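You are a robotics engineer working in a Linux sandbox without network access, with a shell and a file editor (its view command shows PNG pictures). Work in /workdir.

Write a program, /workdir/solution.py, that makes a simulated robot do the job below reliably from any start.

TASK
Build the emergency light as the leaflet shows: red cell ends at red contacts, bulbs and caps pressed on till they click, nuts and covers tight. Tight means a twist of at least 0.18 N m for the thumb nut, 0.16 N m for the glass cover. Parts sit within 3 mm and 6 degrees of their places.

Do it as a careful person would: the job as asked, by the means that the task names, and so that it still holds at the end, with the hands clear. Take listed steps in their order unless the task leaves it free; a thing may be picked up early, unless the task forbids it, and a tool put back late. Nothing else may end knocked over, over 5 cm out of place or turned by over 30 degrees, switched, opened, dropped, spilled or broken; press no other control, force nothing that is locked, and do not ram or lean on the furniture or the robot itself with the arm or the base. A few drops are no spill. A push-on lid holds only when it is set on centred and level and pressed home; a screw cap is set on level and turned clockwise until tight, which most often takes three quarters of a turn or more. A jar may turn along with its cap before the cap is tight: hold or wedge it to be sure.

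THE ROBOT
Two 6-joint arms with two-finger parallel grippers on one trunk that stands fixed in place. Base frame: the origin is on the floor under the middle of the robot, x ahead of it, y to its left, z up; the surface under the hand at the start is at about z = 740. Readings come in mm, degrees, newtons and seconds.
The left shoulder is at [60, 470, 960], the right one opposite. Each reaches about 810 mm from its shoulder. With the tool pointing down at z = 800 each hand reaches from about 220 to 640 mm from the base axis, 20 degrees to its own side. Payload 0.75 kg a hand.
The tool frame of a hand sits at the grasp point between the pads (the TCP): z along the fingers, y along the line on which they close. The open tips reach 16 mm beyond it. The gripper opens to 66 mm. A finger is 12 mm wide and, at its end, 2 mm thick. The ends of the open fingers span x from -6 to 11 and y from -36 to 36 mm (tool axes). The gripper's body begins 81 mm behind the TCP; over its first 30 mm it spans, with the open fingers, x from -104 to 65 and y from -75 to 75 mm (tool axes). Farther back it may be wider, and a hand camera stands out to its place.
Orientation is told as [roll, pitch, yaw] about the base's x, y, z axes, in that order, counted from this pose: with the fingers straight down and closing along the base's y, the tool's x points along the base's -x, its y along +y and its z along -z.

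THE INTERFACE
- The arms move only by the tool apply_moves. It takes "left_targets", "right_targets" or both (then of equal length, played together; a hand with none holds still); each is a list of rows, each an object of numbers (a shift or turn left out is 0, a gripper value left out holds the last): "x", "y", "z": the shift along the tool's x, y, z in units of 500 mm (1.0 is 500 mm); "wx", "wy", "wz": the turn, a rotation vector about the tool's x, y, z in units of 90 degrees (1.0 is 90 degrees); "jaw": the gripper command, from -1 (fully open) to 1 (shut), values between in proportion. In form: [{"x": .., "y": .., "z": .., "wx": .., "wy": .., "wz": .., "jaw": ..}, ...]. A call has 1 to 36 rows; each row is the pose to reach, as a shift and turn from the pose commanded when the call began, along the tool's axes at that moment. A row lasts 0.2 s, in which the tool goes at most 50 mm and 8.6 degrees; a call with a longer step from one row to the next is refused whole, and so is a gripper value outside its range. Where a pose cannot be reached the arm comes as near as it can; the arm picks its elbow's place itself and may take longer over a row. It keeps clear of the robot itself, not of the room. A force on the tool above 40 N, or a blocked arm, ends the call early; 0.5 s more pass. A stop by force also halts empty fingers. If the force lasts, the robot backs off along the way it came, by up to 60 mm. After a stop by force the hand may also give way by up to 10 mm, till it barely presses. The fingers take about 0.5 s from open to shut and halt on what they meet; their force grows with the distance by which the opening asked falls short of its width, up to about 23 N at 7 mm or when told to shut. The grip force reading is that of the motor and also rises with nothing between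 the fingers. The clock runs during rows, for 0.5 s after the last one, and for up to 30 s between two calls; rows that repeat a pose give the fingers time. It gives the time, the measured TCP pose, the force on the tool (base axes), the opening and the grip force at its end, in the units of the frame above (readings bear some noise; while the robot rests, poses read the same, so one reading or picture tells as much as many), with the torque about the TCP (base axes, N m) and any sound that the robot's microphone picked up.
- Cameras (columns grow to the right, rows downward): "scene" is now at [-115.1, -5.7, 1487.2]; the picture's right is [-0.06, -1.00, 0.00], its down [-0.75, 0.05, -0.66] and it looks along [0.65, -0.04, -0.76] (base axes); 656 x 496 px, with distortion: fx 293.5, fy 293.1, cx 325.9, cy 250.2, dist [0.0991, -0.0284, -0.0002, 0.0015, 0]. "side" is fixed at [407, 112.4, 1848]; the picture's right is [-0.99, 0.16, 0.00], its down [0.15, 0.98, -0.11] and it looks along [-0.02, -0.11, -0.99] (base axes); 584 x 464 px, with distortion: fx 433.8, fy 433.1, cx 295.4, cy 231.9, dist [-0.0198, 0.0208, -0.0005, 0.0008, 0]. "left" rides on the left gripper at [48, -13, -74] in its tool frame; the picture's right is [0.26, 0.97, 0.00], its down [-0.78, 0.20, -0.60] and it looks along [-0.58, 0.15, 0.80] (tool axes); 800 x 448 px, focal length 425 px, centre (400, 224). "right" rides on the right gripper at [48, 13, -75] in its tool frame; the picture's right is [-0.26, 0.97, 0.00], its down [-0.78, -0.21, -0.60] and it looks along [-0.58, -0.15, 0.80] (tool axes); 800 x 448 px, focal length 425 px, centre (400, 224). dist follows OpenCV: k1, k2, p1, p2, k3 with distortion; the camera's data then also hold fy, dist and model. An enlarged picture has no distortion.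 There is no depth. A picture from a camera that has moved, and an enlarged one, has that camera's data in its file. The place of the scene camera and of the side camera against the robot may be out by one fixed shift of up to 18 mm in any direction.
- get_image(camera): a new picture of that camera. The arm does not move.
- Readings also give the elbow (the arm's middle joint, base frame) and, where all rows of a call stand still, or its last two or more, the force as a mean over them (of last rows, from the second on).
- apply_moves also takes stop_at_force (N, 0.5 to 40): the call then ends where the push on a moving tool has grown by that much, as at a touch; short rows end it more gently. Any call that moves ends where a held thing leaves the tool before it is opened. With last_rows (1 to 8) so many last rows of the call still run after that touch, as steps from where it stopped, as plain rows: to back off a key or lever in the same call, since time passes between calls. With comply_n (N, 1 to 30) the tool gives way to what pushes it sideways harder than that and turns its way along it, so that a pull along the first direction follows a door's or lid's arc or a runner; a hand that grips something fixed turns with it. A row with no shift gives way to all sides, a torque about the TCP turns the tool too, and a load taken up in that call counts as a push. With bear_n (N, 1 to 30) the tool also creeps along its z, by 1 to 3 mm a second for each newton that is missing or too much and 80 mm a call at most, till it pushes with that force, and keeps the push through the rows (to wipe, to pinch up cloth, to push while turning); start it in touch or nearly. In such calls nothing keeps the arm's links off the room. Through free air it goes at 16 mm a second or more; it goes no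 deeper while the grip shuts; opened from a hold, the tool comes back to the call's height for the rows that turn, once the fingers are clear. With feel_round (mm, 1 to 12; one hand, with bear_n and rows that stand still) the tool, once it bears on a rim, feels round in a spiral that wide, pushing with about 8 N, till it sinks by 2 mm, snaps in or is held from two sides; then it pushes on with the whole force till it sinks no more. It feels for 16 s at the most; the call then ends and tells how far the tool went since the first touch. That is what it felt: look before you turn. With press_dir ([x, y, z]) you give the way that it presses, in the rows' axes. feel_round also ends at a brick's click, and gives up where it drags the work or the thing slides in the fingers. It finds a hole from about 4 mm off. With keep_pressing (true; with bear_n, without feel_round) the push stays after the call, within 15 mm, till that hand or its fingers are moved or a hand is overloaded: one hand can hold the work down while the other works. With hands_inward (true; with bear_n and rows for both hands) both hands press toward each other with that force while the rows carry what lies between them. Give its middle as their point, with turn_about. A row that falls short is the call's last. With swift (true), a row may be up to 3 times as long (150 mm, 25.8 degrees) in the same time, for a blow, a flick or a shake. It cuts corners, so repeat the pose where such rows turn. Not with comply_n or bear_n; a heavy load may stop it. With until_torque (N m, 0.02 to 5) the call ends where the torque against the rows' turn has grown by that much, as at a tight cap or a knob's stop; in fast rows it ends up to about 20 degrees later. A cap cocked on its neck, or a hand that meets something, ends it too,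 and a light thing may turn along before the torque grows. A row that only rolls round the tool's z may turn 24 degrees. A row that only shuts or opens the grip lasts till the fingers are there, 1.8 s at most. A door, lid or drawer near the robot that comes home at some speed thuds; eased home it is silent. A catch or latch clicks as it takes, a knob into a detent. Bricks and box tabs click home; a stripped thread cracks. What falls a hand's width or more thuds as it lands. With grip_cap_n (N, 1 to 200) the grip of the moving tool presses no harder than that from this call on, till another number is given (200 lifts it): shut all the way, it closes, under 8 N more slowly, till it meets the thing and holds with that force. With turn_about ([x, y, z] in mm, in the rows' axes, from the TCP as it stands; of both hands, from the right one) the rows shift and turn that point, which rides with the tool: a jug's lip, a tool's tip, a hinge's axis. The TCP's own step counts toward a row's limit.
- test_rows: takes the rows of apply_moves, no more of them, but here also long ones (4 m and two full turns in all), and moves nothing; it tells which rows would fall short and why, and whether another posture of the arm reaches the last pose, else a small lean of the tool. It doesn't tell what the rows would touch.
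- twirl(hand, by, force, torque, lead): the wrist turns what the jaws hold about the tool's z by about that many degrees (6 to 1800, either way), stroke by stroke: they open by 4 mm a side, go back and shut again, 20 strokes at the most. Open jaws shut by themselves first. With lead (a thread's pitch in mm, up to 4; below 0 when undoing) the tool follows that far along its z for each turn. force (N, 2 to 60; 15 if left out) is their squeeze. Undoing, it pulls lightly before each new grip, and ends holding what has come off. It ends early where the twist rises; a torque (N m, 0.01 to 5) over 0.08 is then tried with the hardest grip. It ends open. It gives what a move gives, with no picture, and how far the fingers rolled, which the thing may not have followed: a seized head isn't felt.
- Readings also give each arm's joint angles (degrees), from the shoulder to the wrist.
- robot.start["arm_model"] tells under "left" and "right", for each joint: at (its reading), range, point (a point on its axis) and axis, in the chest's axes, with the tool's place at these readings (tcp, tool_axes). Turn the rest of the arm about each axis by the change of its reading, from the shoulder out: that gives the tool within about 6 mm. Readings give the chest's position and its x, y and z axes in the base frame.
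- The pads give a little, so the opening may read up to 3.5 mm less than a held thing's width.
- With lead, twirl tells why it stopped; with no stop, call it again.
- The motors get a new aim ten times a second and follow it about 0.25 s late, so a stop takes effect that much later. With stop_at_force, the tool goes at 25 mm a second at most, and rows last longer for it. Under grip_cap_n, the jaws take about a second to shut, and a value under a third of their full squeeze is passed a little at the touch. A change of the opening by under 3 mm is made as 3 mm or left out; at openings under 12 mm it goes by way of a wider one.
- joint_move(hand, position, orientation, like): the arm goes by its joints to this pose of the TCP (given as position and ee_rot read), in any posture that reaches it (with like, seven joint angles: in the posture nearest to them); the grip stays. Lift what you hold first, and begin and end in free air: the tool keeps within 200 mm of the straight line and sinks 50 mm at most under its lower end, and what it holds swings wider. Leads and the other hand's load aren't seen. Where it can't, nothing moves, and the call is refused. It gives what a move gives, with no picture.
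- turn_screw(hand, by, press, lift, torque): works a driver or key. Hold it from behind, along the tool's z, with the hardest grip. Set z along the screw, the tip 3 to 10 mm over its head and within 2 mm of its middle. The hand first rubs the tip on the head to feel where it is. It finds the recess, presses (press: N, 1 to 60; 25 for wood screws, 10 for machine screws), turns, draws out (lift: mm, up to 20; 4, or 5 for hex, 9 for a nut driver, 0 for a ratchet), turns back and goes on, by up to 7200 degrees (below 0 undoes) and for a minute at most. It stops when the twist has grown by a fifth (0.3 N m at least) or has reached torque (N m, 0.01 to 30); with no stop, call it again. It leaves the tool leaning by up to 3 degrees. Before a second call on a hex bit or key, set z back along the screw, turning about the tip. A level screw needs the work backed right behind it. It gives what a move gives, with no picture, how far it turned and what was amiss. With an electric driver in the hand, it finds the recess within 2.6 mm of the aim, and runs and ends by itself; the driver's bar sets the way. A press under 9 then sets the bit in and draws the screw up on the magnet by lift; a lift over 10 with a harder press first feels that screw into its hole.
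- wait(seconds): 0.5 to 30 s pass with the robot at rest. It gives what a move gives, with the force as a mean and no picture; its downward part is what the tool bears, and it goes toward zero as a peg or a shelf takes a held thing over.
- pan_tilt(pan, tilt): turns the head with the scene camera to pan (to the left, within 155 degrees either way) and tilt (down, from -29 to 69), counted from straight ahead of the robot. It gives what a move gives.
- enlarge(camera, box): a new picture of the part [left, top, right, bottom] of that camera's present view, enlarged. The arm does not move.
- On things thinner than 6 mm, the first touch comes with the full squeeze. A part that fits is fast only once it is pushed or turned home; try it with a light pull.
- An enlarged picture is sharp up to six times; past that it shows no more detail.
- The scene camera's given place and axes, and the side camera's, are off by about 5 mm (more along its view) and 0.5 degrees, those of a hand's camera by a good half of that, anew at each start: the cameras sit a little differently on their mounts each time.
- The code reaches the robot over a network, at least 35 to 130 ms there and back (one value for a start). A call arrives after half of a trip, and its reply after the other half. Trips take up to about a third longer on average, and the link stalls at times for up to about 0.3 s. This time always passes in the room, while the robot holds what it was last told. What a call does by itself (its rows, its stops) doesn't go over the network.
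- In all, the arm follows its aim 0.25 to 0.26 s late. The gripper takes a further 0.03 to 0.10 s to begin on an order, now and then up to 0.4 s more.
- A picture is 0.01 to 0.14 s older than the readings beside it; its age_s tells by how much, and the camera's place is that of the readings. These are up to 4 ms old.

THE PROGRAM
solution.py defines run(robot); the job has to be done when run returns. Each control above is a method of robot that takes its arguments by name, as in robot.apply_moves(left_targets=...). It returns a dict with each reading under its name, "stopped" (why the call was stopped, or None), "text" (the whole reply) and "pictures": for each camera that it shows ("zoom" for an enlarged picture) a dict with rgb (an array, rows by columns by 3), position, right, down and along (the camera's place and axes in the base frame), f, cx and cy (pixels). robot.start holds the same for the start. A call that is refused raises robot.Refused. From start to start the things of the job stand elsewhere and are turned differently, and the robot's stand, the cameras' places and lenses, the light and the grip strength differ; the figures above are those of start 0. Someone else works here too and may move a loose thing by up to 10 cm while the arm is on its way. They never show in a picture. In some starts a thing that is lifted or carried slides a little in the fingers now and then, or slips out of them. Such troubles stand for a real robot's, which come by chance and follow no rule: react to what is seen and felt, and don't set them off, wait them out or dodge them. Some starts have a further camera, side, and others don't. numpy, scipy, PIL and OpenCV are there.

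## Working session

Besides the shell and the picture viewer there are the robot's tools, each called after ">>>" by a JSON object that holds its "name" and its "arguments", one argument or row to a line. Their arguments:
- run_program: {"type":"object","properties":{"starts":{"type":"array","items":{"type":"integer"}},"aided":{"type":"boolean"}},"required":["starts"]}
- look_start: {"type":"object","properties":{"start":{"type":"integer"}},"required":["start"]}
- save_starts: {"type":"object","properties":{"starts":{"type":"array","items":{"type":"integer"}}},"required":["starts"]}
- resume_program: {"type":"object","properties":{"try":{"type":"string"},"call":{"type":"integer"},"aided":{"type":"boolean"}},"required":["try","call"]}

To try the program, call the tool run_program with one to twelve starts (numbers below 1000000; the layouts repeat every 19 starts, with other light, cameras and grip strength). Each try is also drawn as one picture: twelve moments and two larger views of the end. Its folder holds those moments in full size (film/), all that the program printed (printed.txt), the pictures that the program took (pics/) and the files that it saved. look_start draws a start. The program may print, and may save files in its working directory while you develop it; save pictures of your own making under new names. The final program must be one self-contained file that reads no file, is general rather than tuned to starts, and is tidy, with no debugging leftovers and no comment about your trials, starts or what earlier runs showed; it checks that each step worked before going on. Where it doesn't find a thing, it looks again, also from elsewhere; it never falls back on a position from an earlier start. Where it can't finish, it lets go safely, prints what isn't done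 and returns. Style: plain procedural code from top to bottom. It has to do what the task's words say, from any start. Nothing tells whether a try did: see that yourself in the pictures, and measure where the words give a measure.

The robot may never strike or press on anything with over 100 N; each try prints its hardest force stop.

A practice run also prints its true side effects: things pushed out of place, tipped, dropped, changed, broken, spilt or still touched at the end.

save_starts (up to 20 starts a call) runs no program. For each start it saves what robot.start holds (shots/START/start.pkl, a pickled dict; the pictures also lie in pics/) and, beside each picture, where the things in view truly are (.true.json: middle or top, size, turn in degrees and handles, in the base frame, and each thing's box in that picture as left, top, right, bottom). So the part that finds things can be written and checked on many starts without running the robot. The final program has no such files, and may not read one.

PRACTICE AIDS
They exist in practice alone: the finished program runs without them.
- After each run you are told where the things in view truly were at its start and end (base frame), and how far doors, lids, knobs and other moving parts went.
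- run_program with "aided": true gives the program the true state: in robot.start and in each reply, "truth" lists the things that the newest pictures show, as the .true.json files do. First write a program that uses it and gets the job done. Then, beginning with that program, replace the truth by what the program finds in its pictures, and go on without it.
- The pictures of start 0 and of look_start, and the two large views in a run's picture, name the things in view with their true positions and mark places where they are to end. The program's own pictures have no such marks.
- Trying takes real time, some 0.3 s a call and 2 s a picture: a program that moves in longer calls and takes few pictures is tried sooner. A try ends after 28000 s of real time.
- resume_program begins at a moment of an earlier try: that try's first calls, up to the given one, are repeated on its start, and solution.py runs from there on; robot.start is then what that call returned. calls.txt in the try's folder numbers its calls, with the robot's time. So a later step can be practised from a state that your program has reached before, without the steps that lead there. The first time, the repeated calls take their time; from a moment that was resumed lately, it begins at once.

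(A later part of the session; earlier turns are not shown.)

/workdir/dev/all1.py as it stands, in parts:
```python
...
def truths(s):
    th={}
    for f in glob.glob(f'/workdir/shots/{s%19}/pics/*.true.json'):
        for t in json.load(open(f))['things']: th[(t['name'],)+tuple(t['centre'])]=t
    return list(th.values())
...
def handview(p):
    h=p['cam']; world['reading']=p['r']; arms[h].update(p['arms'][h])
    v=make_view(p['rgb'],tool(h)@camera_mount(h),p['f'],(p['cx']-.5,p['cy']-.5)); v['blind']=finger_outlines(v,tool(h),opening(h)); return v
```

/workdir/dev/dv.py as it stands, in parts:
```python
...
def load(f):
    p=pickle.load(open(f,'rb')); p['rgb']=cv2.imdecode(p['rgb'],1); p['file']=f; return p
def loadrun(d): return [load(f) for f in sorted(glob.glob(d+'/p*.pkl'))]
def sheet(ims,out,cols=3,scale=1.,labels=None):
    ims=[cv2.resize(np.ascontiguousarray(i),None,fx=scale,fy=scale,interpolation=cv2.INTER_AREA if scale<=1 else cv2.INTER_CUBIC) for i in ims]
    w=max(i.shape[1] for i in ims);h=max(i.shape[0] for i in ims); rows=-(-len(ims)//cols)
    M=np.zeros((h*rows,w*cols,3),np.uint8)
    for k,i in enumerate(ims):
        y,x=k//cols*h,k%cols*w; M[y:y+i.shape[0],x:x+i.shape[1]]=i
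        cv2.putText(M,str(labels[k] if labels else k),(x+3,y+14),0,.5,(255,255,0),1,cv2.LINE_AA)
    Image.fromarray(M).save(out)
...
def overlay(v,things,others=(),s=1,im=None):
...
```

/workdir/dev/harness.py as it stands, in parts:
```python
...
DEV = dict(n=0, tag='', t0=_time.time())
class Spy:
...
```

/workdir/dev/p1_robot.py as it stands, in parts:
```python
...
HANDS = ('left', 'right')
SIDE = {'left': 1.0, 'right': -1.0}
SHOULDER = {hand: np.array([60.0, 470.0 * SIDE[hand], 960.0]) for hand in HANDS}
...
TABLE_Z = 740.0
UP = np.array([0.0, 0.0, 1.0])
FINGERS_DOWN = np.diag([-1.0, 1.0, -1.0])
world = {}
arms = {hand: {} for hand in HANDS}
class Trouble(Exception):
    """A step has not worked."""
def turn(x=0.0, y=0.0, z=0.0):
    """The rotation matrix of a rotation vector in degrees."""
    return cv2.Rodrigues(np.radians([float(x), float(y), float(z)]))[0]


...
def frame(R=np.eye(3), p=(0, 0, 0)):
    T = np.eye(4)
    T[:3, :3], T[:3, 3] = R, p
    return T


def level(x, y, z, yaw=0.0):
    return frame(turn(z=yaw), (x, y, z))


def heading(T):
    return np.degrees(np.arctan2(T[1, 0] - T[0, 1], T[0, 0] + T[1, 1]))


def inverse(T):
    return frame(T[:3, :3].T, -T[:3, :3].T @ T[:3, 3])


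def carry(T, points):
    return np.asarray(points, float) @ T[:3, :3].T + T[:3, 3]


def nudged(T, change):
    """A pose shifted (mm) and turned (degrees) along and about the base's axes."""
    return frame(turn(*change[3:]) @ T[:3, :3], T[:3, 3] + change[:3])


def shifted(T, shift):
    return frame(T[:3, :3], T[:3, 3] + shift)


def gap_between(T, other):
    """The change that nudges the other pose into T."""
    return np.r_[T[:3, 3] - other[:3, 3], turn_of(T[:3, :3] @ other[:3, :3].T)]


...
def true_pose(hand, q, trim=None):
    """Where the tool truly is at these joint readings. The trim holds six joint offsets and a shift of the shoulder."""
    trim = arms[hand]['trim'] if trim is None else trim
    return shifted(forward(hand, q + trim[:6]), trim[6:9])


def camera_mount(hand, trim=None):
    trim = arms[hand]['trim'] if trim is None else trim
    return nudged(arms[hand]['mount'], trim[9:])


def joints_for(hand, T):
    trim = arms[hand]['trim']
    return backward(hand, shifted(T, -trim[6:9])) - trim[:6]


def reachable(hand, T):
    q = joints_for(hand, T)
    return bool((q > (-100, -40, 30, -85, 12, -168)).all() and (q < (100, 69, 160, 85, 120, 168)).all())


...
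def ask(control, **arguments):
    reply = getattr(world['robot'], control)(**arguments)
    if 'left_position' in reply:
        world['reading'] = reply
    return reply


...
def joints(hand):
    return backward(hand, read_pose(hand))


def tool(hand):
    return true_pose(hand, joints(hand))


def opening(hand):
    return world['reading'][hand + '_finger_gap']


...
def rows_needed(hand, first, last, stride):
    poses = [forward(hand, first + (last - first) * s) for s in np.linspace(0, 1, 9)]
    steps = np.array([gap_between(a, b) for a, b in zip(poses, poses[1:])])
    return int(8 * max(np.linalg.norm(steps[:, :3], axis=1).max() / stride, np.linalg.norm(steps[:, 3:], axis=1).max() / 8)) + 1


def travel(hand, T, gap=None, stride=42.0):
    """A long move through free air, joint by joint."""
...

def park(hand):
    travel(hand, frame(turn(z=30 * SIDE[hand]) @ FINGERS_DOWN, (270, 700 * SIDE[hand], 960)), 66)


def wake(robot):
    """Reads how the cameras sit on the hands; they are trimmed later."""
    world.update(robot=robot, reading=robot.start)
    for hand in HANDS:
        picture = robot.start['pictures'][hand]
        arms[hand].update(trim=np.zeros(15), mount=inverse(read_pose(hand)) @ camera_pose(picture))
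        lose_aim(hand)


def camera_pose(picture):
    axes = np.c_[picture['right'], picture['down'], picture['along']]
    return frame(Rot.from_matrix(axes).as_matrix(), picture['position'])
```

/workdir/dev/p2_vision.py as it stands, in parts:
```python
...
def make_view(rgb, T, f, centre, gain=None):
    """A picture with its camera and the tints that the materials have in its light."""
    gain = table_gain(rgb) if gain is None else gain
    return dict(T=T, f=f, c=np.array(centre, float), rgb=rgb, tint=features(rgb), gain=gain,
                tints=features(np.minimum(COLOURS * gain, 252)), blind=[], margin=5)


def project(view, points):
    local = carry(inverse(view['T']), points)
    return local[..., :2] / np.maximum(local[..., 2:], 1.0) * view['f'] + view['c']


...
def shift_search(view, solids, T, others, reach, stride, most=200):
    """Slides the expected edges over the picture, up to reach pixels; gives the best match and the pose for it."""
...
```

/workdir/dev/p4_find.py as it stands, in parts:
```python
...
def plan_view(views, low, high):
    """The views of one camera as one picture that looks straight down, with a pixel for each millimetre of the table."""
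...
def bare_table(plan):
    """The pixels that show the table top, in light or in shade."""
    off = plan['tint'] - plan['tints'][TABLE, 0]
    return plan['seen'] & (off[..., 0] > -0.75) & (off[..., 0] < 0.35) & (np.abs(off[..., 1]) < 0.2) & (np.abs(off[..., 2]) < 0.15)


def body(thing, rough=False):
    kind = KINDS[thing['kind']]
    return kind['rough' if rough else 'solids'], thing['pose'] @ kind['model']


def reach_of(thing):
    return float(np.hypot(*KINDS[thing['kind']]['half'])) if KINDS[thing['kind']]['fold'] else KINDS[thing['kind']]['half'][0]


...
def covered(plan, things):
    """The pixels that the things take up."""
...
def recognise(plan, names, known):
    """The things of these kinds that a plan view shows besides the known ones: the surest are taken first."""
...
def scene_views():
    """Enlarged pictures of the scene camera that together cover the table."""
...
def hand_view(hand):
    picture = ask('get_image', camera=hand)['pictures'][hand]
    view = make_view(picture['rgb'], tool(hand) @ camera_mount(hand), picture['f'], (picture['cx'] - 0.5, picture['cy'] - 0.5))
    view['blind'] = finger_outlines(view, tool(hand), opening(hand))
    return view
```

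```bash
cd /workdir; cat > dev/p5_room.py <<'E'


# ---------------------------------------------------------------- room to move

def things_of(name):
    return [thing for thing in world['things'] if thing['kind'] == name]


def map_room(plan):
    """Notes the heights of what stands on the table besides the things of the job: low racks and stands, tall cards and boxes."""
    other = ~bare_table(plan) & (cv2.dilate(covered(plan, world['things']).astype(np.uint8), np.ones((15, 15))) == 0)
    other = cv2.morphologyEx(other.astype(np.uint8), cv2.MORPH_OPEN, np.ones((5, 5)))
    tall = cv2.morphologyEx(other, cv2.MORPH_OPEN, np.ones((75, 75)))
    tall[:, :max(int(project(plan, (500, 0, TABLE_Z))[0]), 0)] = 0
    slope = np.minimum(30 + 3.0 * cv2.distanceTransform(cv2.dilate(tall, np.ones((25, 25))), cv2.DIST_L2, 3), 300)
    world['room'] = dict(plan=plan, heights=np.where(slope > 30, slope, 5.0 * other))


def room_height(points):
    room = world['room']
    pixels = project(room['plan'], points * (1, 1, 0) + TABLE_Z * UP)
    columns, rows = np.clip(pixels.round().astype(int), 0, np.array(room['heights'].shape[::-1]) - 1).T
    return np.where(points[:, 0] < PLATFORM_X + 4, PLATFORM_Z, TABLE_Z + room['heights'][rows, columns])


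def distance_to(solids, T, points):
    """About how far the nearest of the points is from the solids."""
    local = carry(inverse(T), points)[:, None]
    dx, dy, z = np.abs(local[..., 0] - solids[:, 1]), np.abs(local[..., 1] - solids[:, 2]), local[..., 2]
    radius, a, b = np.hypot(dx, dy), solids[:, 5], solids[:, 6]
    flat = np.where(solids[:, 0], np.maximum(radius - a, np.where(b > 0, b - radius, -99)), np.maximum(dx - a, dy - b))
    return np.maximum(flat, np.maximum(solids[:, 3] - z, z - solids[:, 4])).min()


def clearance(points, ignore=()):
    """How far the points stay from everything on the table, up to 30 mm."""
    least = min((points[:, 2] - room_height(points)).min(), 30)
    for thing in world['things']:
        if not any(thing is other for other in ignore):
            offset = points - thing['pose'][:3, 3]
            near = (np.hypot(offset[:, 0], offset[:, 1]) < reach_of(thing) + 30) & (offset[:, 2] < KINDS[thing['kind']]['height'] + 50)
            if near.any():
                least = min(least, distance_to(*body(thing), points[near]))
    return least


def finger_skin(gap):
    """Points on the two fingers, in the tool frame."""
    back = np.array([0, 4, 9, 14, 20, 27, 35, 45, 57, 71.0])
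    return np.array([((-3.4 - 0.19 * b) * (1 - u) + (8.5 + 0.25 * b) * u, s * (gap / 2 + v * (2 + 0.35 * b)), 16 - b)
                     for b in back for u in (0, 0.5, 1) for v in (0, 1) for s in (-1, 1)])


BODY_SKIN = np.array([(x, y, z) for x in np.linspace(-104, 65, 9) for y in np.linspace(-75, 75, 7) for z in (-81, -130)]
                     + [(x, y, -58) for x in (34, 60) for y in (-45, -15, 15, 45)], float)


def hand_clearance(T, gap, ignore=()):
    """The room round the fingers; the body of the hand has to have 8 mm more."""
    return min(clearance(carry(T, finger_skin(gap)), ignore), clearance(carry(T, BODY_SKIN)) - 8)
E
cat > dev/p6_calib.py <<'E'


# ---------------------------------------------------------------- trimming the arms and cameras

TRIM_SPREAD = np.array([1, 1, 1, 3, 3, 3, 5, 5, 5, 3, 3, 3, 0.4, 0.4, 0.4])


def attitude(yaw, tilt=0.0, lean=0.0):
    """Fingers down, then leant about the tool's x, tilted about its y and turned about the vertical."""
    return turn(z=yaw) @ turn(y=tilt) @ turn(x=lean) @ FINGERS_DOWN


def look_pose(hand, point, R, distance):
    """The pose in which the hand's camera has the point just above the middle of its picture."""
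    mount = camera_mount(hand)
    return frame(R, point - R @ (mount[:3, :3] @ (0, -0.12 * distance, distance) + mount[:3, 3]))


def varied_looks(hand, points, count):
    """Poses that look at the points with the joints as different as can be."""
    poses = [look_pose(hand, point, attitude(yaw, tilt, lean), distance) for point in points for yaw in range(-180, 180, 30)
             for tilt in (-20, 0, 25) for lean in (-25, 0, 25) for distance in (215, 290)]
    poses = [T for T in poses if T[2, 3] > 865 and T[0, 3] > 260 and reachable(hand, T) and hand_clearance(T, 66) > 20]
    angles = np.array([joints_for(hand, T) for T in poses]) / (20, 30, 40, 25, 25, 70)
    chosen = [np.linalg.norm(angles - angles.mean(0), axis=1).argmin()]
    while len(chosen) < count:
        chosen.append(np.linalg.norm(angles[:, None] - angles[chosen], axis=2).min(1).argmax())
    return [poses[i] for i in chosen[:1] + sorted(chosen[1:], key=lambda i: angles[i, 5])]


def sight(view, thing, doubt):
    """Fits a large thing freely to one view in which it may be off by so many pixels; gives pose, share of edges and weights."""
    solids, T = body(thing)
    tries = [shift_search(view, solids, nudged(T, (0, 0, 0, 0, 0, yaw)), (), doubt, doubt / 18) for yaw in (-4, 0, 4)]
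    T, quality, firmness = fit([view], solids, max(tries, key=lambda t: t[0])[1], (), (30, 30, 30, 6, 6, 6), (16, 12, 8, 5, 3, 3))
    spread = np.linalg.inv(firmness + 1e-4 * np.eye(6)) + np.diag([0.6] * 3 + [0.2] * 3) ** 2
    return T, quality, np.linalg.cholesky(np.linalg.inv(spread)).T


def solve_trims(sightings, landmarks, guesses):
    """Sets the trims of both arms and the places of the landmarks so that all sightings agree; gives each one's misfit."""
    def unpack(values):
        trims = dict(zip(HANDS, values[:30].reshape(2, 15) * TRIM_SPREAD))
        common = np.r_[values[30:32] * 12, 0, 0, 0, values[32]]
        return trims, [nudged(T, common + (4 * x, 4 * y, 0, 0, 0, yaw)) for T, (x, y, yaw) in zip(guesses, values[33:].reshape(-1, 3))]

    def misfit(values):
        trims, poses = unpack(values)
        return np.concatenate([weights @ gap_between(true_pose(hand, q, trims[hand]) @ camera_mount(hand, trims[hand]) @ seen, poses[number])
                               for hand, q, number, seen, weights in sightings] + [values])
    result = least_squares(misfit, np.zeros(33 + 3 * len(landmarks)), loss='soft_l1', f_scale=2.5, xtol=1e-4)
    trims, poses = unpack(result.x)
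    for hand in HANDS:
        arms[hand]['trim'] = trims[hand]
    for thing, T in zip(landmarks, poses):
        thing['pose'] = T
    return np.linalg.norm(result.fun[:6 * len(sightings)].reshape(-1, 6), axis=1)


def calibrate():
    """Each hand looks at the housing and the plate from many sides; that tells where its fingers and camera truly are."""
    landmarks = things_of('housing') + things_of('front plate')
    guesses, sightings = [thing['pose'] for thing in landmarks], []
    for hand in HANDS:
        points = [thing['pose'][:3, 3] + (0, 50 * SIDE[hand], 15) for thing in landmarks]
        for T in varied_looks(hand, points, 9):
            try:
                go(hand, T)
            except Trouble:
                continue
            view = hand_view(hand)
            known = sum(sighting[0] == hand for sighting in sightings)
            for number, thing in enumerate(landmarks):
                seen, quality, weights = sight(view, thing, 120 if known < 2 else 60)
                note('sight', hand, number, quality, gap_between(seen, thing['pose']))
                if quality > 0.6:
                    sightings.append((hand, joints(hand), number, inverse(view['T']) @ seen, weights))
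            if sightings:
                misfits = solve_trims(sightings, landmarks, guesses)
        park(hand)
    if min(sum(sighting[0] == hand for sighting in sightings) for hand in HANDS) < 5:
        raise Trouble('the hands have not seen the housing and the plate well enough')
    note('misfits', misfits, [arms[hand]['trim'] for hand in HANDS])
    solve_trims([sighting for sighting, misfit in zip(sightings, misfits) if misfit < 8], landmarks, guesses)
E
cat > dev/t15.py <<'E'
exec(open('dev/all1.py').read())
ims=[]
for s in map(int,sys.argv[1:]):
    P=loadrun(f'runs/014_start{s}')
    L=[dict(kind=k,pose=level(t['centre'][0]+8,t['centre'][1]-6,z,t['yaw'])) for k,z in(('housing',740),('front plate',752)) for t in truths(s) if k in t['name']]
    for p in [p for p in P if p['tag']=='hand'][3::4]:
        v=handview(p); im=None; o=''
        for th in L:
            t=time.time(); T,q,w=sight(v,th,120); o+=' %.2f %s %.1fs'%(q,gap_between(T,th['pose']).round(0),time.time()-t)
            im=overlay(v,[(body(th)[0],T)],im=im)
        print(s,p['cam'],o); ims.append(im)
sheet(ims,'v/a.png',4,.55)
E
python dev/t15.py 0 20 40 60 80 100 120 140
```

```text
0 left  0.96 [ 1. 13. -8.  1.  0.  2.] 0.4s 0.70 [  2.   7. -10.   1.   0.   2.] 0.3s
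0 right  0.92 [-5.  1. -2. -2. -0.  2.] 0.4s 0.94 [-5. -3. -6. -2. -0.  2.] 0.2s
20 left  0.97 [-9.  6.  5.  0.  0. -1.] 0.4s 0.91 [-9.  7.  2.  0.  0. -1.] 0.3s
20 right  0.97 [-5.  4.  1.  1.  0. -3.] 0.4s 0.88 [-3. 14. -0.  1.  0. -3.] 0.3s
40 left  0.97 [ 3.  6. 10. -1. -1.  3.] 0.5s 0.84 [ 3. -6.  3. -1. -1.  4.] 0.3s
40 right  0.93 [-9. -8. -2. -1.  2. -3.] 0.4s 0.95 [-7.  2.  2. -1.  2. -2.] 0.3s
60 left  0.97 [-17. -10.  14.  -3.  -1.  -1.] 0.5s 0.84 [-16.  -8.   7.  -2.  -1.  -1.] 0.2s
60 right  0.96 [-16.  14.  -0.   3.   1.  -4.] 0.4s 0.92 [-14.  24.   0.   3.   1.  -4.] 0.3s
80 left  0.97 [-1.  2. 10. -1. -1.  2.] 0.4s 0.94 [-2. -2.  2. -1. -1.  1.] 0.3s
80 right  0.97 [ 5.  3.  4. -1. -2. -1.] 0.4s 0.90 [ 5.  6. -7. -1. -2. -1.] 0.3s
100 left  0.97 [-0. 17. -2.  1.  0.  3.] 0.4s 0.85 [ 2.  8. -5.  0. -0.  2.] 0.1s
100 right  0.97 [-16.  26.   5.   3.   0.   2.] 0.4s 0.92 [-14.  22.   0.   3.   0.   1.] 0.2s
120 left  0.95 [-21.  11.  -7.  -1.   3.   2.] 0.4s 0.94 [-21.   6.   0.  -1.   3.   2.] 0.3s
120 right  0.96 [-11.   7.  17.   2.   1.  -2.] 0.4s 0.87 [-10.  15.  18.   3.   1.  -2.] 0.3s
140 left  0.97 [-14.   2.   5.  -1.   1.   1.] 0.4s 0.94 [-14.  -2.   6.  -1.   1.   1.] 0.3s
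140 right  0.95 [-12.  18.  12.   2.  -1.   1.] 0.4s 0.74 [-12.  17.   4.   2.  -1.   0.] 0.3s
```

```bash
cd /workdir; cat >> dev/p5_room.py <<'E'


def way_clearance(hand, poses):
    """The least room that the hand and what it holds have on the way through the poses."""
    stops = [joints(hand)] + [joints_for(hand, T) for T in poses]
    held, least = arms[hand].get('held'), 30
    for first, last in zip(stops, stops[1:]):
        count = rows_needed(hand, first, last, 25) + 1
        for i in range(1, count + 1):
            T = true_pose(hand, first + (last - first) * i / count)
            least = min(least, hand_clearance(T, opening(hand), [held]))
            if held:
                least = min(least, clearance(carry(T @ arms[hand]['grip'], foot_of(held)), [held]))
    return least


def foot_of(thing):
    """Points round the foot of a thing, in its own frame."""
    kind = KINDS[thing['kind']]
    a, b = kind['half']
    if not kind['fold']:
        return np.array([(a * np.cos(t), a * np.sin(t), 0) for t in np.linspace(0, 2 * np.pi, 13)] + [(0, 0, 0)])
    points = np.array([(x, y, 0) for x in np.linspace(-a, a, int(a / 5) + 2) for y in np.linspace(-b, b, int(b / 5) + 2)])
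    return points[(np.abs(points[:, 0]) < 118) | (np.abs(points[:, 1]) < 15)]


def within_reach(hand, T):
    """The pose, or the nearest one towards the shoulder that the hand can reach."""
    inward = (SHOULDER[hand] - T[:3, 3]) * (1, 1, 0)
    poses = (shifted(T, inward / np.linalg.norm(inward) * step) for step in range(0, 200, 5))
    return next((pose for pose in poses if reachable(hand, pose)), T)


def go(hand, T, gap=None):
    """Brings the hand through free air to a pose: directly, or else higher and nearer to the robot."""
    start = tool(hand)
    middle = true_pose(hand, (joints(hand) + joints_for(hand, T)) / 2)
    detours = [[]] + [[shifted(pose, (min(-back, 0) * (pose[0, 3] > 400), 0, rise)) for pose in poses]
                      for rise, back in ((35, 0), (70, 0), (70, 70), (120, 130)) for poses in ([middle], [start, T], [start, middle, T])]
    best, route = -np.inf, [T]
    for detour in detours:
        poses = [within_reach(hand, pose) for pose in detour] + [T]
        room = way_clearance(hand, poses)
        if room > best + 3:
            best, route = room, poses
        if best > 14:
            break
    note('route', len(route), best) if len(route) > 1 or best < 14 else None
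    for pose in route:
        travel(hand, pose, gap)


def park(hand):
    """Moves a hand out of the other's way and out of the scene camera's view."""
    T = frame(attitude(30 * SIDE[hand]), (270, 700 * SIDE[hand], 960))
    if np.linalg.norm(tool(hand)[:3, 3] - T[:3, 3]) > 40:
        (go if 'room' in world else travel)(hand, T)
E
python - <<'E'
s=open('/workdir/dev/p1_robot.py').read()
a=s.index('def park(hand)'); b=s.index('def wake(')
s=s[:a]+s[b:]
s=s.replace("world.update(robot=robot, reading=robot.start)","world.update(robot=robot, reading=robot.start, things=[], scene_shift=np.zeros(3))")
open('/workdir/dev/p1_robot.py','w').write(s)
E
cat >> dev/p6_calib.py <<'E'


def table_plan(views):
    return plan_view(views, (170, -560), (860, 700))


def get_bearings():
    """Finds the housing and the plate, trims the arms by them, and then finds the parts."""
    for hand in HANDS:
        park(hand)
    views = scene_views()
    plan = table_plan(views)
    world['things'] = recognise(plan, ['housing', 'front plate'], [])
    if len(world['things']) < 2:
        raise Trouble('the housing or the front plate is not in sight')
    map_room(plan)
    seen = [thing['pose'][:3, 3] for thing in world['things']]
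    for thing in world['things']:
        thing['pose'] = level(*thing['pose'][:2, 3], TABLE_Z + 12 * (thing['kind'] == 'front plate'), heading(thing['pose']))
    calibrate()
    world['scene_shift'] = np.mean([thing['pose'][:3, 3] - place for thing, place in zip(world['things'], seen)], 0)
    plan = table_plan([dict(view, T=shifted(view['T'], world['scene_shift'])) for view in views])
    world['things'] += recognise(plan, KINDS, world['things'])
    map_room(plan)
E
cat >> dev/harness.py <<'E'
def _fmt(a):
    if isinstance(a, (float, np.floating)): return '%.2f' % a
    if isinstance(a, np.ndarray): return '[' + ' '.join('%.1f' % x for x in a.ravel()) + ']'
    if isinstance(a, (list, tuple)): return '(' + ' '.join(_fmt(x) for x in a) + ')'
    return str(a)
def note(*a):
    open('notes.txt', 'a').write('%d t%.0f ' % (DEV['n'], world['reading']['time']) + ' '.join(_fmt(x) for x in a) + '\n')
def checkpoint(name):
    _pickle.dump((DEV['n'], {k: v for k, v in world.items() if k not in ('robot', 'reading')}, arms), open(f'state_{name}.pkl', 'wb')); note('CHECKPOINT', name)
def restore(robot, path):
    n, w, a = _pickle.load(open(path, 'rb')); DEV['n'] = n
    world.update(w); world.update(robot=Spy(robot), reading=robot.start)
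    for h in HANDS: arms[h].update(a[h])
E
cat > dev/e9.py <<'E'
def run(robot):
    wake(Spy(robot))
    get_bearings()
    for t in world['things']: note(t['kind'],t['pose'][:3,3],heading(t['pose']),t['score'])
    checkpoint('bearings')
    DEV['tag']='caps'
    for t in things_of('red cap')+things_of('green cap'):
        for yaw,tilt in((0,0),(70,25),(-60,-15)):
            T=look_pose('right',t['pose'][:3,3],attitude(yaw,tilt),170)
            if reachable('right',T) and hand_clearance(T,66)>10: go('right',T); hand_view('right')
    park('right')
    if abs(robot.start['left_position'][0]-341.7)<.2:
        DEV['tag']='grip'
        cam=camera_pose(robot.start['pictures']['scene']); P=np.array([360,-40,960.]); d=P+(0,100,0)-cam[:3,3]; d/=np.linalg.norm(d)
        for k in range(4):
            z=np.array([0,-1.,0]); z-=d*(z@d); z/=np.linalg.norm(z); R=np.c_[np.cross(d,z),d,z]@turn(z=90*k)
            if reachable('left',frame(R,P)):
                travel('left',frame(R,P),66); u=project(dict(T=cam,f=293.,c=np.array([326,250.])),P+(0,90,0))
                ask('enlarge',camera='scene',box=[u[0]-80,u[1]-60,u[0]+80,u[1]+60])
E
cat > dev/mk.sh <<'E'
cd /workdir; cat dev/p[0-9]_*.py dev/harness.py dev/$1.py > solution.py; python -m pyflakes solution.py 2>/dev/null | head; python -c "import ast;ast.parse(open('/workdir/solution.py').read())"
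E
sh dev/mk.sh e9; sed -i 's/^exec(open(.\/workdir\/dev\/dv.py.).read())/exec(open("\/workdir\/dev\/dv.py").read())\ndef note(*a): print(*a)/' dev/all1.py
```

```text
(no output)
```

>>> {"name": "run_program", "arguments": {
  "starts": [0,5]
}}

```text
start 0: the program ran to its end; ended at 168 s after 58 calls; force stops 0; side effects: none; picture: runs/015_start0/film.png
truly, at the start (base frame, mm): emergency light housing middle [493.0, -6.0, 770.0], turned -102.0 degrees; battery cell middle [331.0, 426.0, 749.0], turned 174.0 degrees; battery cell middle [500.0, 296.0, 754.0], turned 0.0 degrees; battery cell middle [500.0, 254.0, 754.0], turned 0.0 degrees; battery cell middle [341.0, 189.0, 749.0], turned -2.0 degrees; charger module middle [246.0, 323.0, 754.0], turned -158.0 degrees; mains terminal middle [286.0, 251.0, 749.0], turned -81.0 degrees; surge module middle [566.0, 391.0, 752.0], turned 28.0 degrees; front plate middle [280.0, -9.0, 765.0], turned -88.0 degrees; spot reflector middle [345.0, -327.0, 757.0], turned -176.0 degrees; spot reflector middle [535.0, -324.0, 757.0], turned 98.0 degrees; thumb nut middle [269.0, 176.0, 752.0], turned 88.0 degrees; spot bulb middle [363.0, -193.0, 753.0], turned -20.0 degrees; glass cover middle [487.0, -219.0, 760.0], turned -73.0 degrees; thumb nut middle [325.0, 338.0, 752.0], turned 99.0 degrees; spot bulb middle [269.0, -227.0, 753.0], turned -85.0 degrees
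truly, at the end (base frame, mm): emergency light housing middle [493.0, -6.0, 770.0], turned -102.0 degrees; battery cell middle [331.0, 426.0, 749.0], turned 174.0 degrees; battery cell middle [500.0, 296.0, 754.0], turned 0.0 degrees; battery cell middle [500.0, 254.0, 754.0], turned 0.0 degrees; battery cell middle [341.0, 189.0, 749.0], turned -2.0 degrees; charger module middle [246.0, 323.0, 754.0], turned -158.0 degrees; mains terminal middle [286.0, 251.0, 749.0], turned -81.0 degrees; surge module middle [566.0, 391.0, 752.0], turned 28.0 degrees; front plate middle [280.0, -9.0, 765.0], turned -88.0 degrees; spot reflector middle [345.0, -327.0, 757.0], turned -176.0 degrees; spot reflector middle [535.0, -324.0, 757.0], turned 98.0 degrees; thumb nut middle [269.0, 176.0, 752.0], turned 88.0 degrees; spot bulb middle [363.0, -193.0, 753.0], turned -20.0 degrees; glass cover middle [487.0, -219.0, 760.0], turned -73.0 degrees; thumb nut middle [325.0, 338.0, 752.0], turned 99.0 degrees; spot bulb middle [269.0, -227.0, 753.0], turned -85.0 degrees

start 5: the program ran to its end; ended at 152 s after 54 calls; force stops 0; side effects: none; picture: runs/015_start5/film.png
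truly, at the start (base frame, mm): emergency light housing middle [416.0, 4.0, 770.0], turned -90.0 degrees; battery cell middle [576.0, 342.0, 749.0], turned 63.0 degrees; battery cell middle [463.0, 289.0, 754.0], turned 9.0 degrees; battery cell middle [470.0, 248.0, 754.0], turned 9.0 degrees; battery cell middle [539.0, 232.0, 749.0], turned -73.0 degrees; charger module middle [324.0, 207.0, 754.0], turned 161.0 degrees; mains terminal middle [386.0, 259.0, 749.0], turned -8.0 degrees; surge module middle [249.0, 299.0, 752.0], turned -29.0 degrees; front plate middle [234.0, -50.0, 765.0], turned -97.0 degrees; spot reflector middle [265.0, -336.0, 757.0], turned 53.0 degrees; spot reflector middle [493.0, -322.0, 757.0], turned -40.0 degrees; thumb nut middle [324.0, 276.0, 752.0], turned -89.0 degrees; spot bulb middle [357.0, -222.0, 753.0], turned 70.0 degrees; glass cover middle [569.0, -231.0, 760.0], turned -31.0 degrees; thumb nut middle [344.0, 355.0, 752.0], turned -160.0 degrees; spot bulb middle [338.0, -297.0, 753.0], turned 144.0 degrees
truly, at the end (base frame, mm): emergency light housing middle [416.0, 4.0, 770.0], turned -90.0 degrees; battery cell middle [576.0, 342.0, 749.0], turned 63.0 degrees; battery cell middle [463.0, 289.0, 754.0], turned 9.0 degrees; battery cell middle [470.0, 248.0, 754.0], turned 9.0 degrees; battery cell middle [539.0, 232.0, 749.0], turned -73.0 degrees; charger module middle [324.0, 207.0, 754.0], turned 161.0 degrees; mains terminal middle [386.0, 259.0, 749.0], turned -8.0 degrees; surge module middle [249.0, 299.0, 752.0], turned -29.0 degrees; front plate middle [234.0, -50.0, 765.0], turned -97.0 degrees; spot reflector middle [265.0, -336.0, 757.0], turned 53.0 degrees; spot reflector middle [493.0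, -322.0, 757.0], turned -40.0 degrees; thumb nut middle [324.0, 276.0, 752.0], turned -89.0 degrees; spot bulb middle [357.0, -222.0, 753.0], turned 70.0 degrees; glass cover middle [569.0, -231.0, 760.0], turned -31.0 degrees; thumb nut middle [344.0, 355.0, 752.0], turned -160.0 degrees; spot bulb middle [338.0, -297.0, 753.0], turned 144.0 degrees
```

```bash
cd /workdir; grep -v sight runs/015_start0/notes.txt | cut -c1-330; grep misfits runs/015_start5/notes.txt; awk '/sight/{printf "%s ",$6}' runs/015_start0/notes.txt;  python - <<'E'
exec(open('dev/all1.py').read())
P=loadrun('runs/015_start0'); ims=[]
for p in P:
    if p['tag']=='grip':
        world['reading']=p['r']; arms['left'].update(p['arms']['left']); st=pickle.load(open('runs/015_start0/state_bearings.pkl','rb'))
        v=make_view(p['rgb'],shifted(camera_pose(p),st[1]['scene_shift']),p['f'],(p['cx']-.5,p['cy']-.5)); T=tool('left'); im=p['rgb'].copy()
        d=T[:3,:3].T@v['T'][:3,2]; ax=0 if abs(d[1])>abs(d[0]) else 1; print(d,ax)
        for a in range(-100,101,50):
            q=np.zeros((2,3)); q[:,ax]=a; q[:,2]=(20,-220); cv2.polylines(im,[project(v,carry(T,q)).astype(np.int32)],False,(255,255,0) if a>=0 else (255,80,80))
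        for z in range(0,-201,-50):
            q=np.zeros((2,3)); q[:,ax]=(-100,100); q[:,2]=z; cv2.polylines(im,[project(v,carry(T,q)).astype(np.int32)],False,(0,255,0))
        ims.append((255*(im/255.)**.6).astype(np.uint8))
sheet(ims,'v/a.png',2,1.)
E
```

```text
45 t131 misfits [2.1 1.0 3.3 3.4 0.9 2.4 1.8 2.1 2.4 2.0 2.3 2.1 2.2 1.5 2.3 1.5 0.9 1.6 1.0 2.4 1.4 1.7 1.7 0.4 2.0 1.6 1.8 1.4 0.8 1.5 2.0 1.2] ([0.1 0.3 -0.0 0.1 -1.2 -1.1 0.3 0.1 1.7 6.3 -3.6 -5.9 0.1 0.1 0.0] [-0.4 0.2 0.2 1.5 -1.4 0.5 0.2 -0.8 0.7 2.4 1.1 -3.4 -0.0 -0.4 0.0])
45 t131 front plate [282.9 -9.2 752.0] -87.50 0.86
45 t131 housing [495.7 -6.3 740.0] -101.70 0.94
45 t131 mains terminal [288.9 250.4 740.0] 99.83 0.96
45 t131 glass cover [486.4 -218.4 740.3] -0.00 0.96
45 t131 glass cover [618.1 -298.7 740.2] -0.00 0.96
45 t131 bulb [268.7 -225.2 739.8] 0.00 0.94
45 t131 bulb [363.6 -191.9 739.7] 0.00 0.93
45 t131 cell [340.9 187.8 741.8] -1.71 0.91
45 t131 surge module [569.7 389.4 740.0] 28.12 0.91
45 t131 cell [504.3 253.4 741.9] 0.20 0.83
45 t131 cell [504.4 295.3 741.9] 0.35 0.83
45 t131 cell [333.8 423.6 742.0] 176.33 0.75
45 t131 charger module [249.0 322.8 739.5] 22.81 0.95
45 t131 reflector [343.1 -324.9 740.1] -0.00 0.94
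45 t131 thumb nut [270.8 175.7 739.9] 0.00 0.92
45 t131 thumb nut [327.7 336.6 739.9] 0.00 0.88
45 t131 red cap [337.3 -253.1 739.9] 0.00 0.88
45 t131 reflector [533.9 -324.7 740.0] -0.00 0.86
45 t131 green cap [410.0 -241.6 740.0] -0.00 0.84
45 t131 CHECKPOINT bearings
49 t148 route 1 12.62
55 t159 route 1 13.16
45 t123 misfits [1.3 0.6 4.0 1.5 0.5 2.3 1.7 1.2 1.4 1.2 1.5 2.4 1.6 0.9 2.0 1.2 2.3 1.8 1.5 1.0 1.5 0.2 2.6 2.1 1.6 2.0 1.7 1.6 0.8 2.7 1.6 1.8] ([0.4 0.1 -0.3 0.6 -0.2 -2.6 -0.3 -0.7 -3.1 -2.2 2.1 0.0 0.3 0.1 0.0] [0.2 0.4 0.1 -2.4 2.0 2.6 1.6 2.3 -0.1 -4.3 -1.6 -1.7 0.1 -0.1 0.1])
0.94 0.74 0.00 0.95 0.92 0.80 0.84 0.88 0.89 0.91 0.00 0.92 0.97 0.82 0.95 0.83 0.00 0.89 0.97 0.83 0.98 0.90 0.96 0.81 0.93 0.88 0.75 0.96 0.90 0.91 0.99 0.93 0.97 0.89 0.00 0.92 Traceback (most recent call last):
  File "<stdin>", line 13, in <module>
  File "<string>", line 8, in sheet
ValueError: max() iterable argument is empty
```

```bash
cd /workdir; cat > dev/e10.py <<'E'
def run(robot):
    restore(robot,'/workdir/runs/015_start0/state_bearings.pkl')
    DEV['tag']='grip'
    travel('right',frame(turn(x=55)@turn(z=90)@FINGERS_DOWN,(330,-150,1010)),66)
    for yaw in(0,90,-90):
        travel('left',frame(turn(z=yaw)@FINGERS_DOWN,(330,130,930)),66); hand_view('right')
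E
sh dev/mk.sh e10; python - <<'E'
exec(open('/workdir/dev/all1.py').read())
arms['right']['trim']=np.zeros(15); T=frame(turn(x=55)@turn(z=90)@FINGERS_DOWN,(330,-150,1010)); print(reachable('right',T),joints_for('right',T))
E
sed -n 44,46p runs/015_start0/calls.txt
```

```text
True [ 30.08  -2.66 120.01  65.65  51.08 -98.95]
44 124.4 s get_image
45 131.0 s apply_moves
46 145.1 s apply_moves
```

>>> {"name": "resume_program", "arguments": {
  "try": "015_start0",
  "call": 45
}}

```text
start 0: the program ran to its end; ended at 149 s after 7 calls; force stops 0; side effects: none; picture: runs/016_start0/film.png
truly, at the start (base frame, mm): emergency light housing middle [493.0, -6.0, 770.0], turned -102.0 degrees; battery cell middle [331.0, 426.0, 749.0], turned 174.0 degrees; battery cell middle [500.0, 296.0, 754.0], turned 0.0 degrees; battery cell middle [500.0, 254.0, 754.0], turned 0.0 degrees; battery cell middle [341.0, 189.0, 749.0], turned -2.0 degrees; charger module middle [246.0, 323.0, 754.0], turned -158.0 degrees; mains terminal middle [286.0, 251.0, 749.0], turned -81.0 degrees; surge module middle [566.0, 391.0, 752.0], turned 28.0 degrees; front plate middle [280.0, -9.0, 765.0], turned -88.0 degrees; spot reflector middle [345.0, -327.0, 757.0], turned -176.0 degrees; spot reflector middle [535.0, -324.0, 757.0], turned 98.0 degrees; thumb nut middle [269.0, 176.0, 752.0], turned 88.0 degrees; spot bulb middle [363.0, -193.0, 753.0], turned -20.0 degrees; glass cover middle [487.0, -219.0, 760.0], turned -73.0 degrees; thumb nut middle [325.0, 338.0, 752.0], turned 99.0 degrees; spot bulb middle [269.0, -227.0, 753.0], turned -85.0 degrees
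truly, at the end (base frame, mm): emergency light housing middle [493.0, -6.0, 770.0], turned -102.0 degrees; battery cell middle [331.0, 426.0, 749.0], turned 174.0 degrees; battery cell middle [500.0, 296.0, 754.0], turned 0.0 degrees; battery cell middle [500.0, 254.0, 754.0], turned 0.0 degrees; battery cell middle [341.0, 189.0, 749.0], turned -2.0 degrees; charger module middle [246.0, 323.0, 754.0], turned -158.0 degrees; mains terminal middle [286.0, 251.0, 749.0], turned -81.0 degrees; surge module middle [566.0, 391.0, 752.0], turned 28.0 degrees; front plate middle [280.0, -9.0, 765.0], turned -88.0 degrees; spot reflector middle [345.0, -327.0, 757.0], turned -176.0 degrees; spot reflector middle [535.0, -324.0, 757.0], turned 98.0 degrees; thumb nut middle [269.0, 176.0, 752.0], turned 88.0 degrees; spot bulb middle [363.0, -193.0, 753.0], turned -20.0 degrees; glass cover middle [487.0, -219.0, 760.0], turned -73.0 degrees; thumb nut middle [325.0, 338.0, 752.0], turned 99.0 degrees; spot bulb middle [269.0, -227.0, 753.0], turned -85.0 degrees
```

```bash
cd /workdir; python - <<'E'
exec(open('dev/all1.py').read())
P=[p for p in loadrun('runs/016_start0') if p['tag']=='grip']; ims=[]
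for p in P:
        v=handview(p); arms['left'].update(p['arms']['left']); T=tool('left'); im=(255*(p['rgb']/255.)**.55).astype(np.uint8)
        d=T[:3,:3].T@v['T'][:3,2]; ax=0 if abs(d[1])>abs(d[0]) else 1; print(d,ax,carry(inverse(T),v['T'][:3,3]))
        for a in range(-100,101,50):
            q=np.zeros((2,3)); q[:,ax]=a; q[:,2]=(20,-220); cv2.polylines(im,[project(v,carry(T,q)).astype(np.int32)],False,(255,255,0) if a>=0 else (255,80,80))
        for z in range(0,-201,-50):
            q=np.zeros((2,3)); q[:,ax]=(-100,100); q[:,2]=z; cv2.polylines(im,[project(v,carry(T,q)).astype(np.int32)],False,(0,255,0))
        ims.append(im[::-1,::-1][:,130:670])
sheet(ims,'v/a.png',3,1.)
E
```

```text
[-0.15  0.99 -0.01] 0 [   8.87 -372.61  -84.63]
[-0.99 -0.14 -0.01] 1 [373.09  11.86 -84.57]
[ 0.99  0.15 -0.02] 1 [-371.91  -11.96  -78.42]
```

View /workdir/v/a.png

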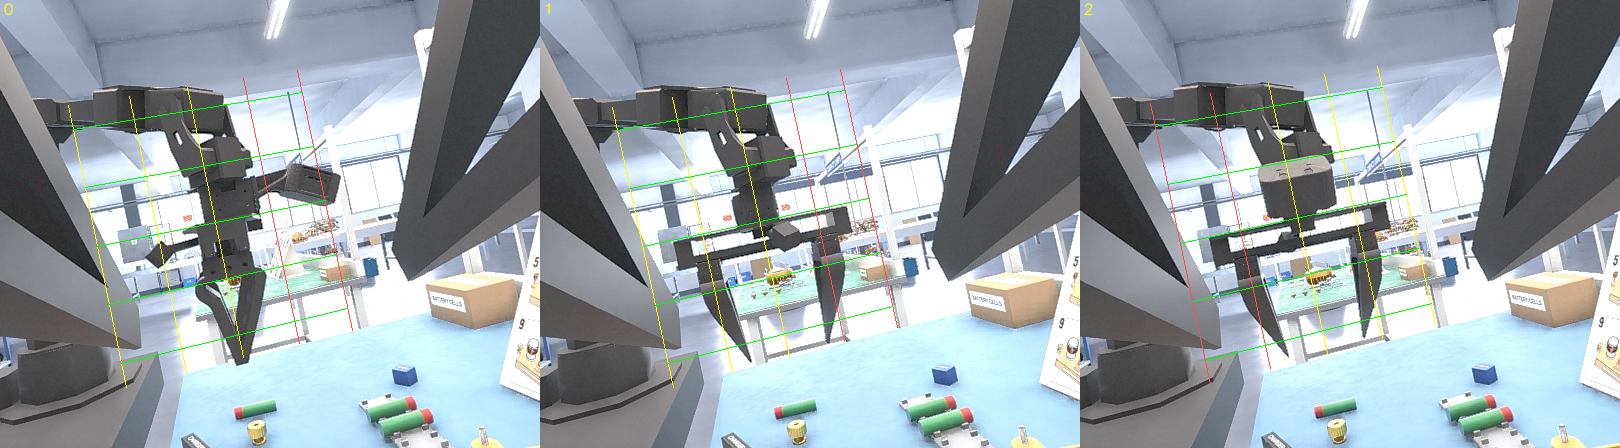

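```bash
cd /workdir; python - <<'E'
s=open('dev/p5_room.py').read()
a=s.index('BODY_SKIN ='); b=s.index('def hand_clearance')
s=s[:a]+'''# The rail of the fingers, the camera, the block behind the hand and the wrist.
BODY_SKIN = np.array([(x, y, z) for xs, ys, zs in (((-22, 22), np.linspace(-76, 76, 9), (-64, -92)), ((38, 52, 66), (-27, 0, 27), (-70, -97)),
                                                   ((-55, -82, -110), (-28, 0, 28), (-101, -140)), ((-38, 38), (-38, 38), (-130, -190)))
                      for x in xs for y in ys for z in zs], float)


'''+s[b:]
s=s.replace("has to have 8 mm more","has to have 6 mm more").replace("BODY_SKIN)) - 8)","BODY_SKIN)) - 6)")
open('dev/p5_room.py','w').write(s)
E
cat > dev/p7_plan.py <<'E'


# ---------------------------------------------------------------- choosing grips

PAD = np.array([2.5, 0.0, 11.0])
GRIP_HEIGHT = {'cell': 9, 'charger module': 16, 'surge module': 14, 'mains terminal': 12, 'thumb nut': 16.5,
               'green cap': 9, 'red cap': 9, 'bulb': 18, 'reflector': 24, 'glass cover': 27}
TWIRLED = ('thumb nut', 'glass cover')


def grips(name, upright=False):
    """The ways to hold a kind of thing, the most upright first: each with its cost, its width and the tool's pose on the thing."""
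    kind = KINDS[name]
    for tilt in [0] if upright else sorted(range(-48, 49, 8), key=abs):
        for yaw in (0, 180, 90, 270) if kind['fold'] else (0,):
            width, R = 2 * kind['half'][yaw % 180 == 0], attitude(yaw, tilt)
            pad = PAD * (0, 1, 1) if upright else PAD
            if width < 60:
                yield dict(cost=(tilt / 20) ** 2 + abs(tilt) / 40, width=width, pose=frame(R, (GRIP_HEIGHT[name] + 0.04 * abs(tilt)) * UP - R @ pad))


def turned(T, yaws):
    return [T @ level(0, 0, 0, yaw) for yaw in yaws]


def alike(name, T):
    """The poses in which a thing looks as it does in this one."""
    return turned(T, range(0, 360, KINDS[name]['fold'] or 15))


def hover_over(T, name):
    """Where the hand looks at a thing before it takes it: with the fingertips clear of its top."""
    back = KINDS[name]['height'] - GRIP_HEIGHT[name] + 28
    return shifted(T, (UP - T[:3, 2]) / (1 - T[2, 2]) * back)


def strain(hand, T):
    """A cost for the posture, which is endless out of reach."""
    q = joints_for(hand, T)
    return max(q[1] - 58, 0) / 10 + abs(q[3]) / 60 + (q[5] / 150) ** 2 + max(q[4] - 105, 0) / 15 if reachable(hand, T) else np.inf


def best_stance(hand, thing, options, rise):
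    """The cheapest of options = [(cost, tool pose, gap)] that the hand can reach, with room for it there and above."""
    best = (np.inf, None, None)
    for cost, T, gap in sorted(((cost + strain(hand, T), T, gap) for cost, T, gap in options), key=lambda option: option[0]):
        if cost >= best[0]:
            break
        above = [shifted(T, rise * UP), hover_over(T, thing['kind'])]
        room = min(hand_clearance(pose, gap, [thing]) for pose in [T, shifted(T, 0.4 * rise * UP)] + above)
        cost += max(8 - room, 0) / 4 + max(strain(hand, pose) for pose in above) / 10
        if room > 0.8 and cost < best[0]:
            best = (cost, T, gap)
    return best


def pick_options(thing, grip):
    """The fingers may close on an oblong thing somewhat askew; they then turn it straight."""
    if not KINDS[thing['kind']]['fold']:
        return [(0, T @ grip['pose'], min(grip['width'] + 14, 66)) for T in alike(thing['kind'], thing['pose'])]
    skews = (0, -15, 15, -30, 30) if thing['kind'] in ('cell', 'charger module') else (0, -15, 15)
    return [(abs(skew) / 7, T @ grip['pose'], grip['width'] + 12 + abs(skew) / 2) for skew, T in zip(skews, turned(thing['pose'], skews))]


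def place_options(poses, grip):
    return [(0, T @ grip['pose'], min(grip['width'] + 6, 66)) for T in poses]


def plan_carry(hand, thing, goals, upright=False):
    """The best way for one hand to take a thing and put it in one of the goal poses, or None."""
    best = None
    for grip in grips(thing['kind'], upright):
        if best and best['cost'] <= grip['cost']:
            break
        place_cost, place, _ = best_stance(hand, thing, place_options(goals, grip), 42)
        if place is not None:
            pick_cost, pick, gap = best_stance(hand, thing, pick_options(thing, grip), 42)
            cost = grip['cost'] + pick_cost + place_cost
            if cost < (best['cost'] if best else np.inf):
                best = dict(cost=cost, hand=hand, width=grip['width'], grip=grip['pose'], pick=pick, gap=gap, goal=place @ inverse(grip['pose']))
    return best


def seats(name):
    """The places of a kind of thing, in the housing's frame."""
    top = WALL_Z + PLATE_Z
    if name == 'cell':
        return [level(x, 0, FLOOR_Z, 90 if i % 2 == 0 else -90) for i, x in enumerate(CELL_X)]
    if name in POCKETS:
        return [level(*POCKETS[name][:2], FLOOR_Z)]
    if name in ('green cap', 'red cap'):
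        return [level(0, PEG_Y if name == 'green cap' else -PEG_Y, WALL_Z + BLOCK_Z)]
    if name == 'front plate':
        return [level(0, 0, WALL_Z)]
    return [level((STUD_X if name == 'thumb nut' else LAMP_X) * side, 0, top) for side in (-1, 1)]
E
cat > dev/t16.py <<'E'
exec(open('dev/all1.py').read())
n,W,A=pickle.load(open('runs/015_start0/state_bearings.pkl','rb')); world.update(W)
for h in HANDS: arms[h].update(A[h]); arms[h]['trim']*=0
pl=world['room']['plan']
for s in map(int,sys.argv[1:]):
    TH=truths(s); th=[]
    for t in TH:
        k=[k for k in KINDS if k in t['name']]
        if k: th.append(dict(kind=k[0],pose=level(*t['centre'][:2],t['foot_top_z'][0],t['yaw'])))
    world['things']=th; world['room']['heights']=world['room']['heights']*0
    H=things_of('housing')[0]['pose']; o=''; t0=time.time()
    for k in ['cell','surge module','mains terminal','charger module','front plate','thumb nut','bulb','reflector','glass cover']:
        o+=' |'+k[:3]
        free=things_of(k)
        for seat in seats(k):
            G=H@seat
            if not free: break
            if k!='front plate':
                up=k in TWIRLED
                P=[(plan_carry(h,t,alike(k,G),up),t) for h in HANDS for t in free]; P=[p for p in P if p[0]]
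                if P: p,t=min(P,key=lambda p:p[0]['cost']); o+=' %s%.0f'%(p['hand'][0].upper(),np.degrees(np.arccos(-p['grip'][2,2])))
                else:
                    t=free[0]; c=[h[0] for h in HANDS if any(best_stance(h,t,place_options(alike(k,G),g),42)[1] is not None for g in grips(k,up))]
                    o+=' ~'+''.join(c) if c else ' DRAG'
                    if not any(best_stance(h,t,pick_options(t,g),42)[1] is not None for g in grips(k) for h in HANDS): o+='(NOPICK)'
            else: t=free[0]
            t['pose']=G; free=[x for x in free if x is not t]
    print(s,o,'%.0fs'%(time.time()-t0),flush=True)
E
(python dev/t16.py 0 1 2 3 4 5 6 7 8 9 > v/o1.txt &  python dev/t16.py 10 11 12 13 14 15 16 17 18 > v/o2.txt; wait); cat v/o1.txt v/o2.txt
```

```text
0  |cel L8 L8 L16 L24 |sur ~r |mai ~r |cha L32 |fro |thu L0 ~r |bul R32 R0 |ref R32 R0 |gla DRAG 3s
1  |cel L0 L0 L0 ~lr |sur ~r |mai L24 |cha L16 |fro |thu L0 ~r |bul R40 R16 |ref R40 R16 |gla ~l 5s
2  |cel L0 L0 L0 L8 |sur ~r |mai L24 |cha L16 |fro |thu L0 ~r |bul L32 R0 |ref R32 R0 |gla ~l 5s
3  |cel L0 L8 L16 L32 |sur ~r |mai ~r |cha R24 |fro |thu L0 ~r |bul R8 R0 |ref R8 R8 |gla ~l 5s
4  |cel L0 L0 L0 L0 |sur L24 |mai L16 |cha L8 |fro |thu L0 DRAG |bul L16 R24 |ref L40 R24 |gla ~l 4s
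5  |cel L0 L0 L0 L8 |sur ~r |mai L32 |cha L16 |fro |thu L0 ~r |bul R16 R0 |ref R16 R0 |gla ~l 5s
6  |cel L0 L0 L0 ~l(NOPICK) |sur L24 |mai L8 |cha L8 |fro |thu L0 DRAG |bul L8 R32 |ref ~l R32 |gla ~l 4s
7  |cel L0 L0 L0 L0 |sur L8 |mai L0 |cha L0 |fro |thu L0 DRAG |bul L16 R24 |ref L32 R24 |gla ~l 4s
8  |cel L0 L8 L16 L24 |sur ~r |mai ~r |cha ~r |fro |thu L0 ~r |bul R24 R0 |ref R24 R0 |gla DRAG 4s
9  |cel L0 L8 L16 L24 |sur ~r |mai ~r |cha L32 |fro |thu L0 ~r |bul R40 R16 |ref R40 R16 |gla DRAG 4s
10  |cel ~r L32 L24 L8 |sur L0 |mai L0 |cha L0 |fro |thu DRAG L0 |bul R24 R48 |ref R24 R48 |gla DRAG 3s
11  |cel L8 L16 L24 ~r |sur ~r |mai ~r |cha ~r |fro |thu L0 ~r |bul R16 R0 |ref R16 R48 |gla DRAG 4s
12  |cel L0 L0 L0 L0 |sur L16 |mai L8 |cha L0 |fro |thu L0 DRAG |bul L24 R24 |ref L32 R24 |gla ~l 4s
13  |cel L0 L0 L0 L8 |sur ~r |mai L24 |cha L16 |fro |thu L0 ~r |bul R32 R8 |ref R32 R8 |gla ~l 4s
14  |cel L0 L0 L0 ~l |sur L32 |mai L16 |cha L16 |fro |thu L0 DRAG |bul ~l R32 |ref ~l R32 |gla ~l 3s
15  |cel L0 L0 L0 L0 |sur L16 |mai L8 |cha L8 |fro |thu L0 DRAG |bul L0 L24 |ref ~l R32 |gla ~l 3s
16  |cel L0 L0 L0 L0 |sur L24 |mai L8 |cha L0 |fro |thu L0 DRAG |bul L16 R24 |ref L24 R24 |gla ~l 4s
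17  |cel L0 L0 L0 L24 |sur L16 |mai L8 |cha L0 |fro |thu L0 ~r |bul L8 R16 |ref R40 R16 |gla ~l 4s
18  |cel L0 L0 L0 L0 |sur L16 |mai L8 |cha L0 |fro |thu L0 ~r |bul L24 R0 |ref L8 R0 |gla ~l 5s
```

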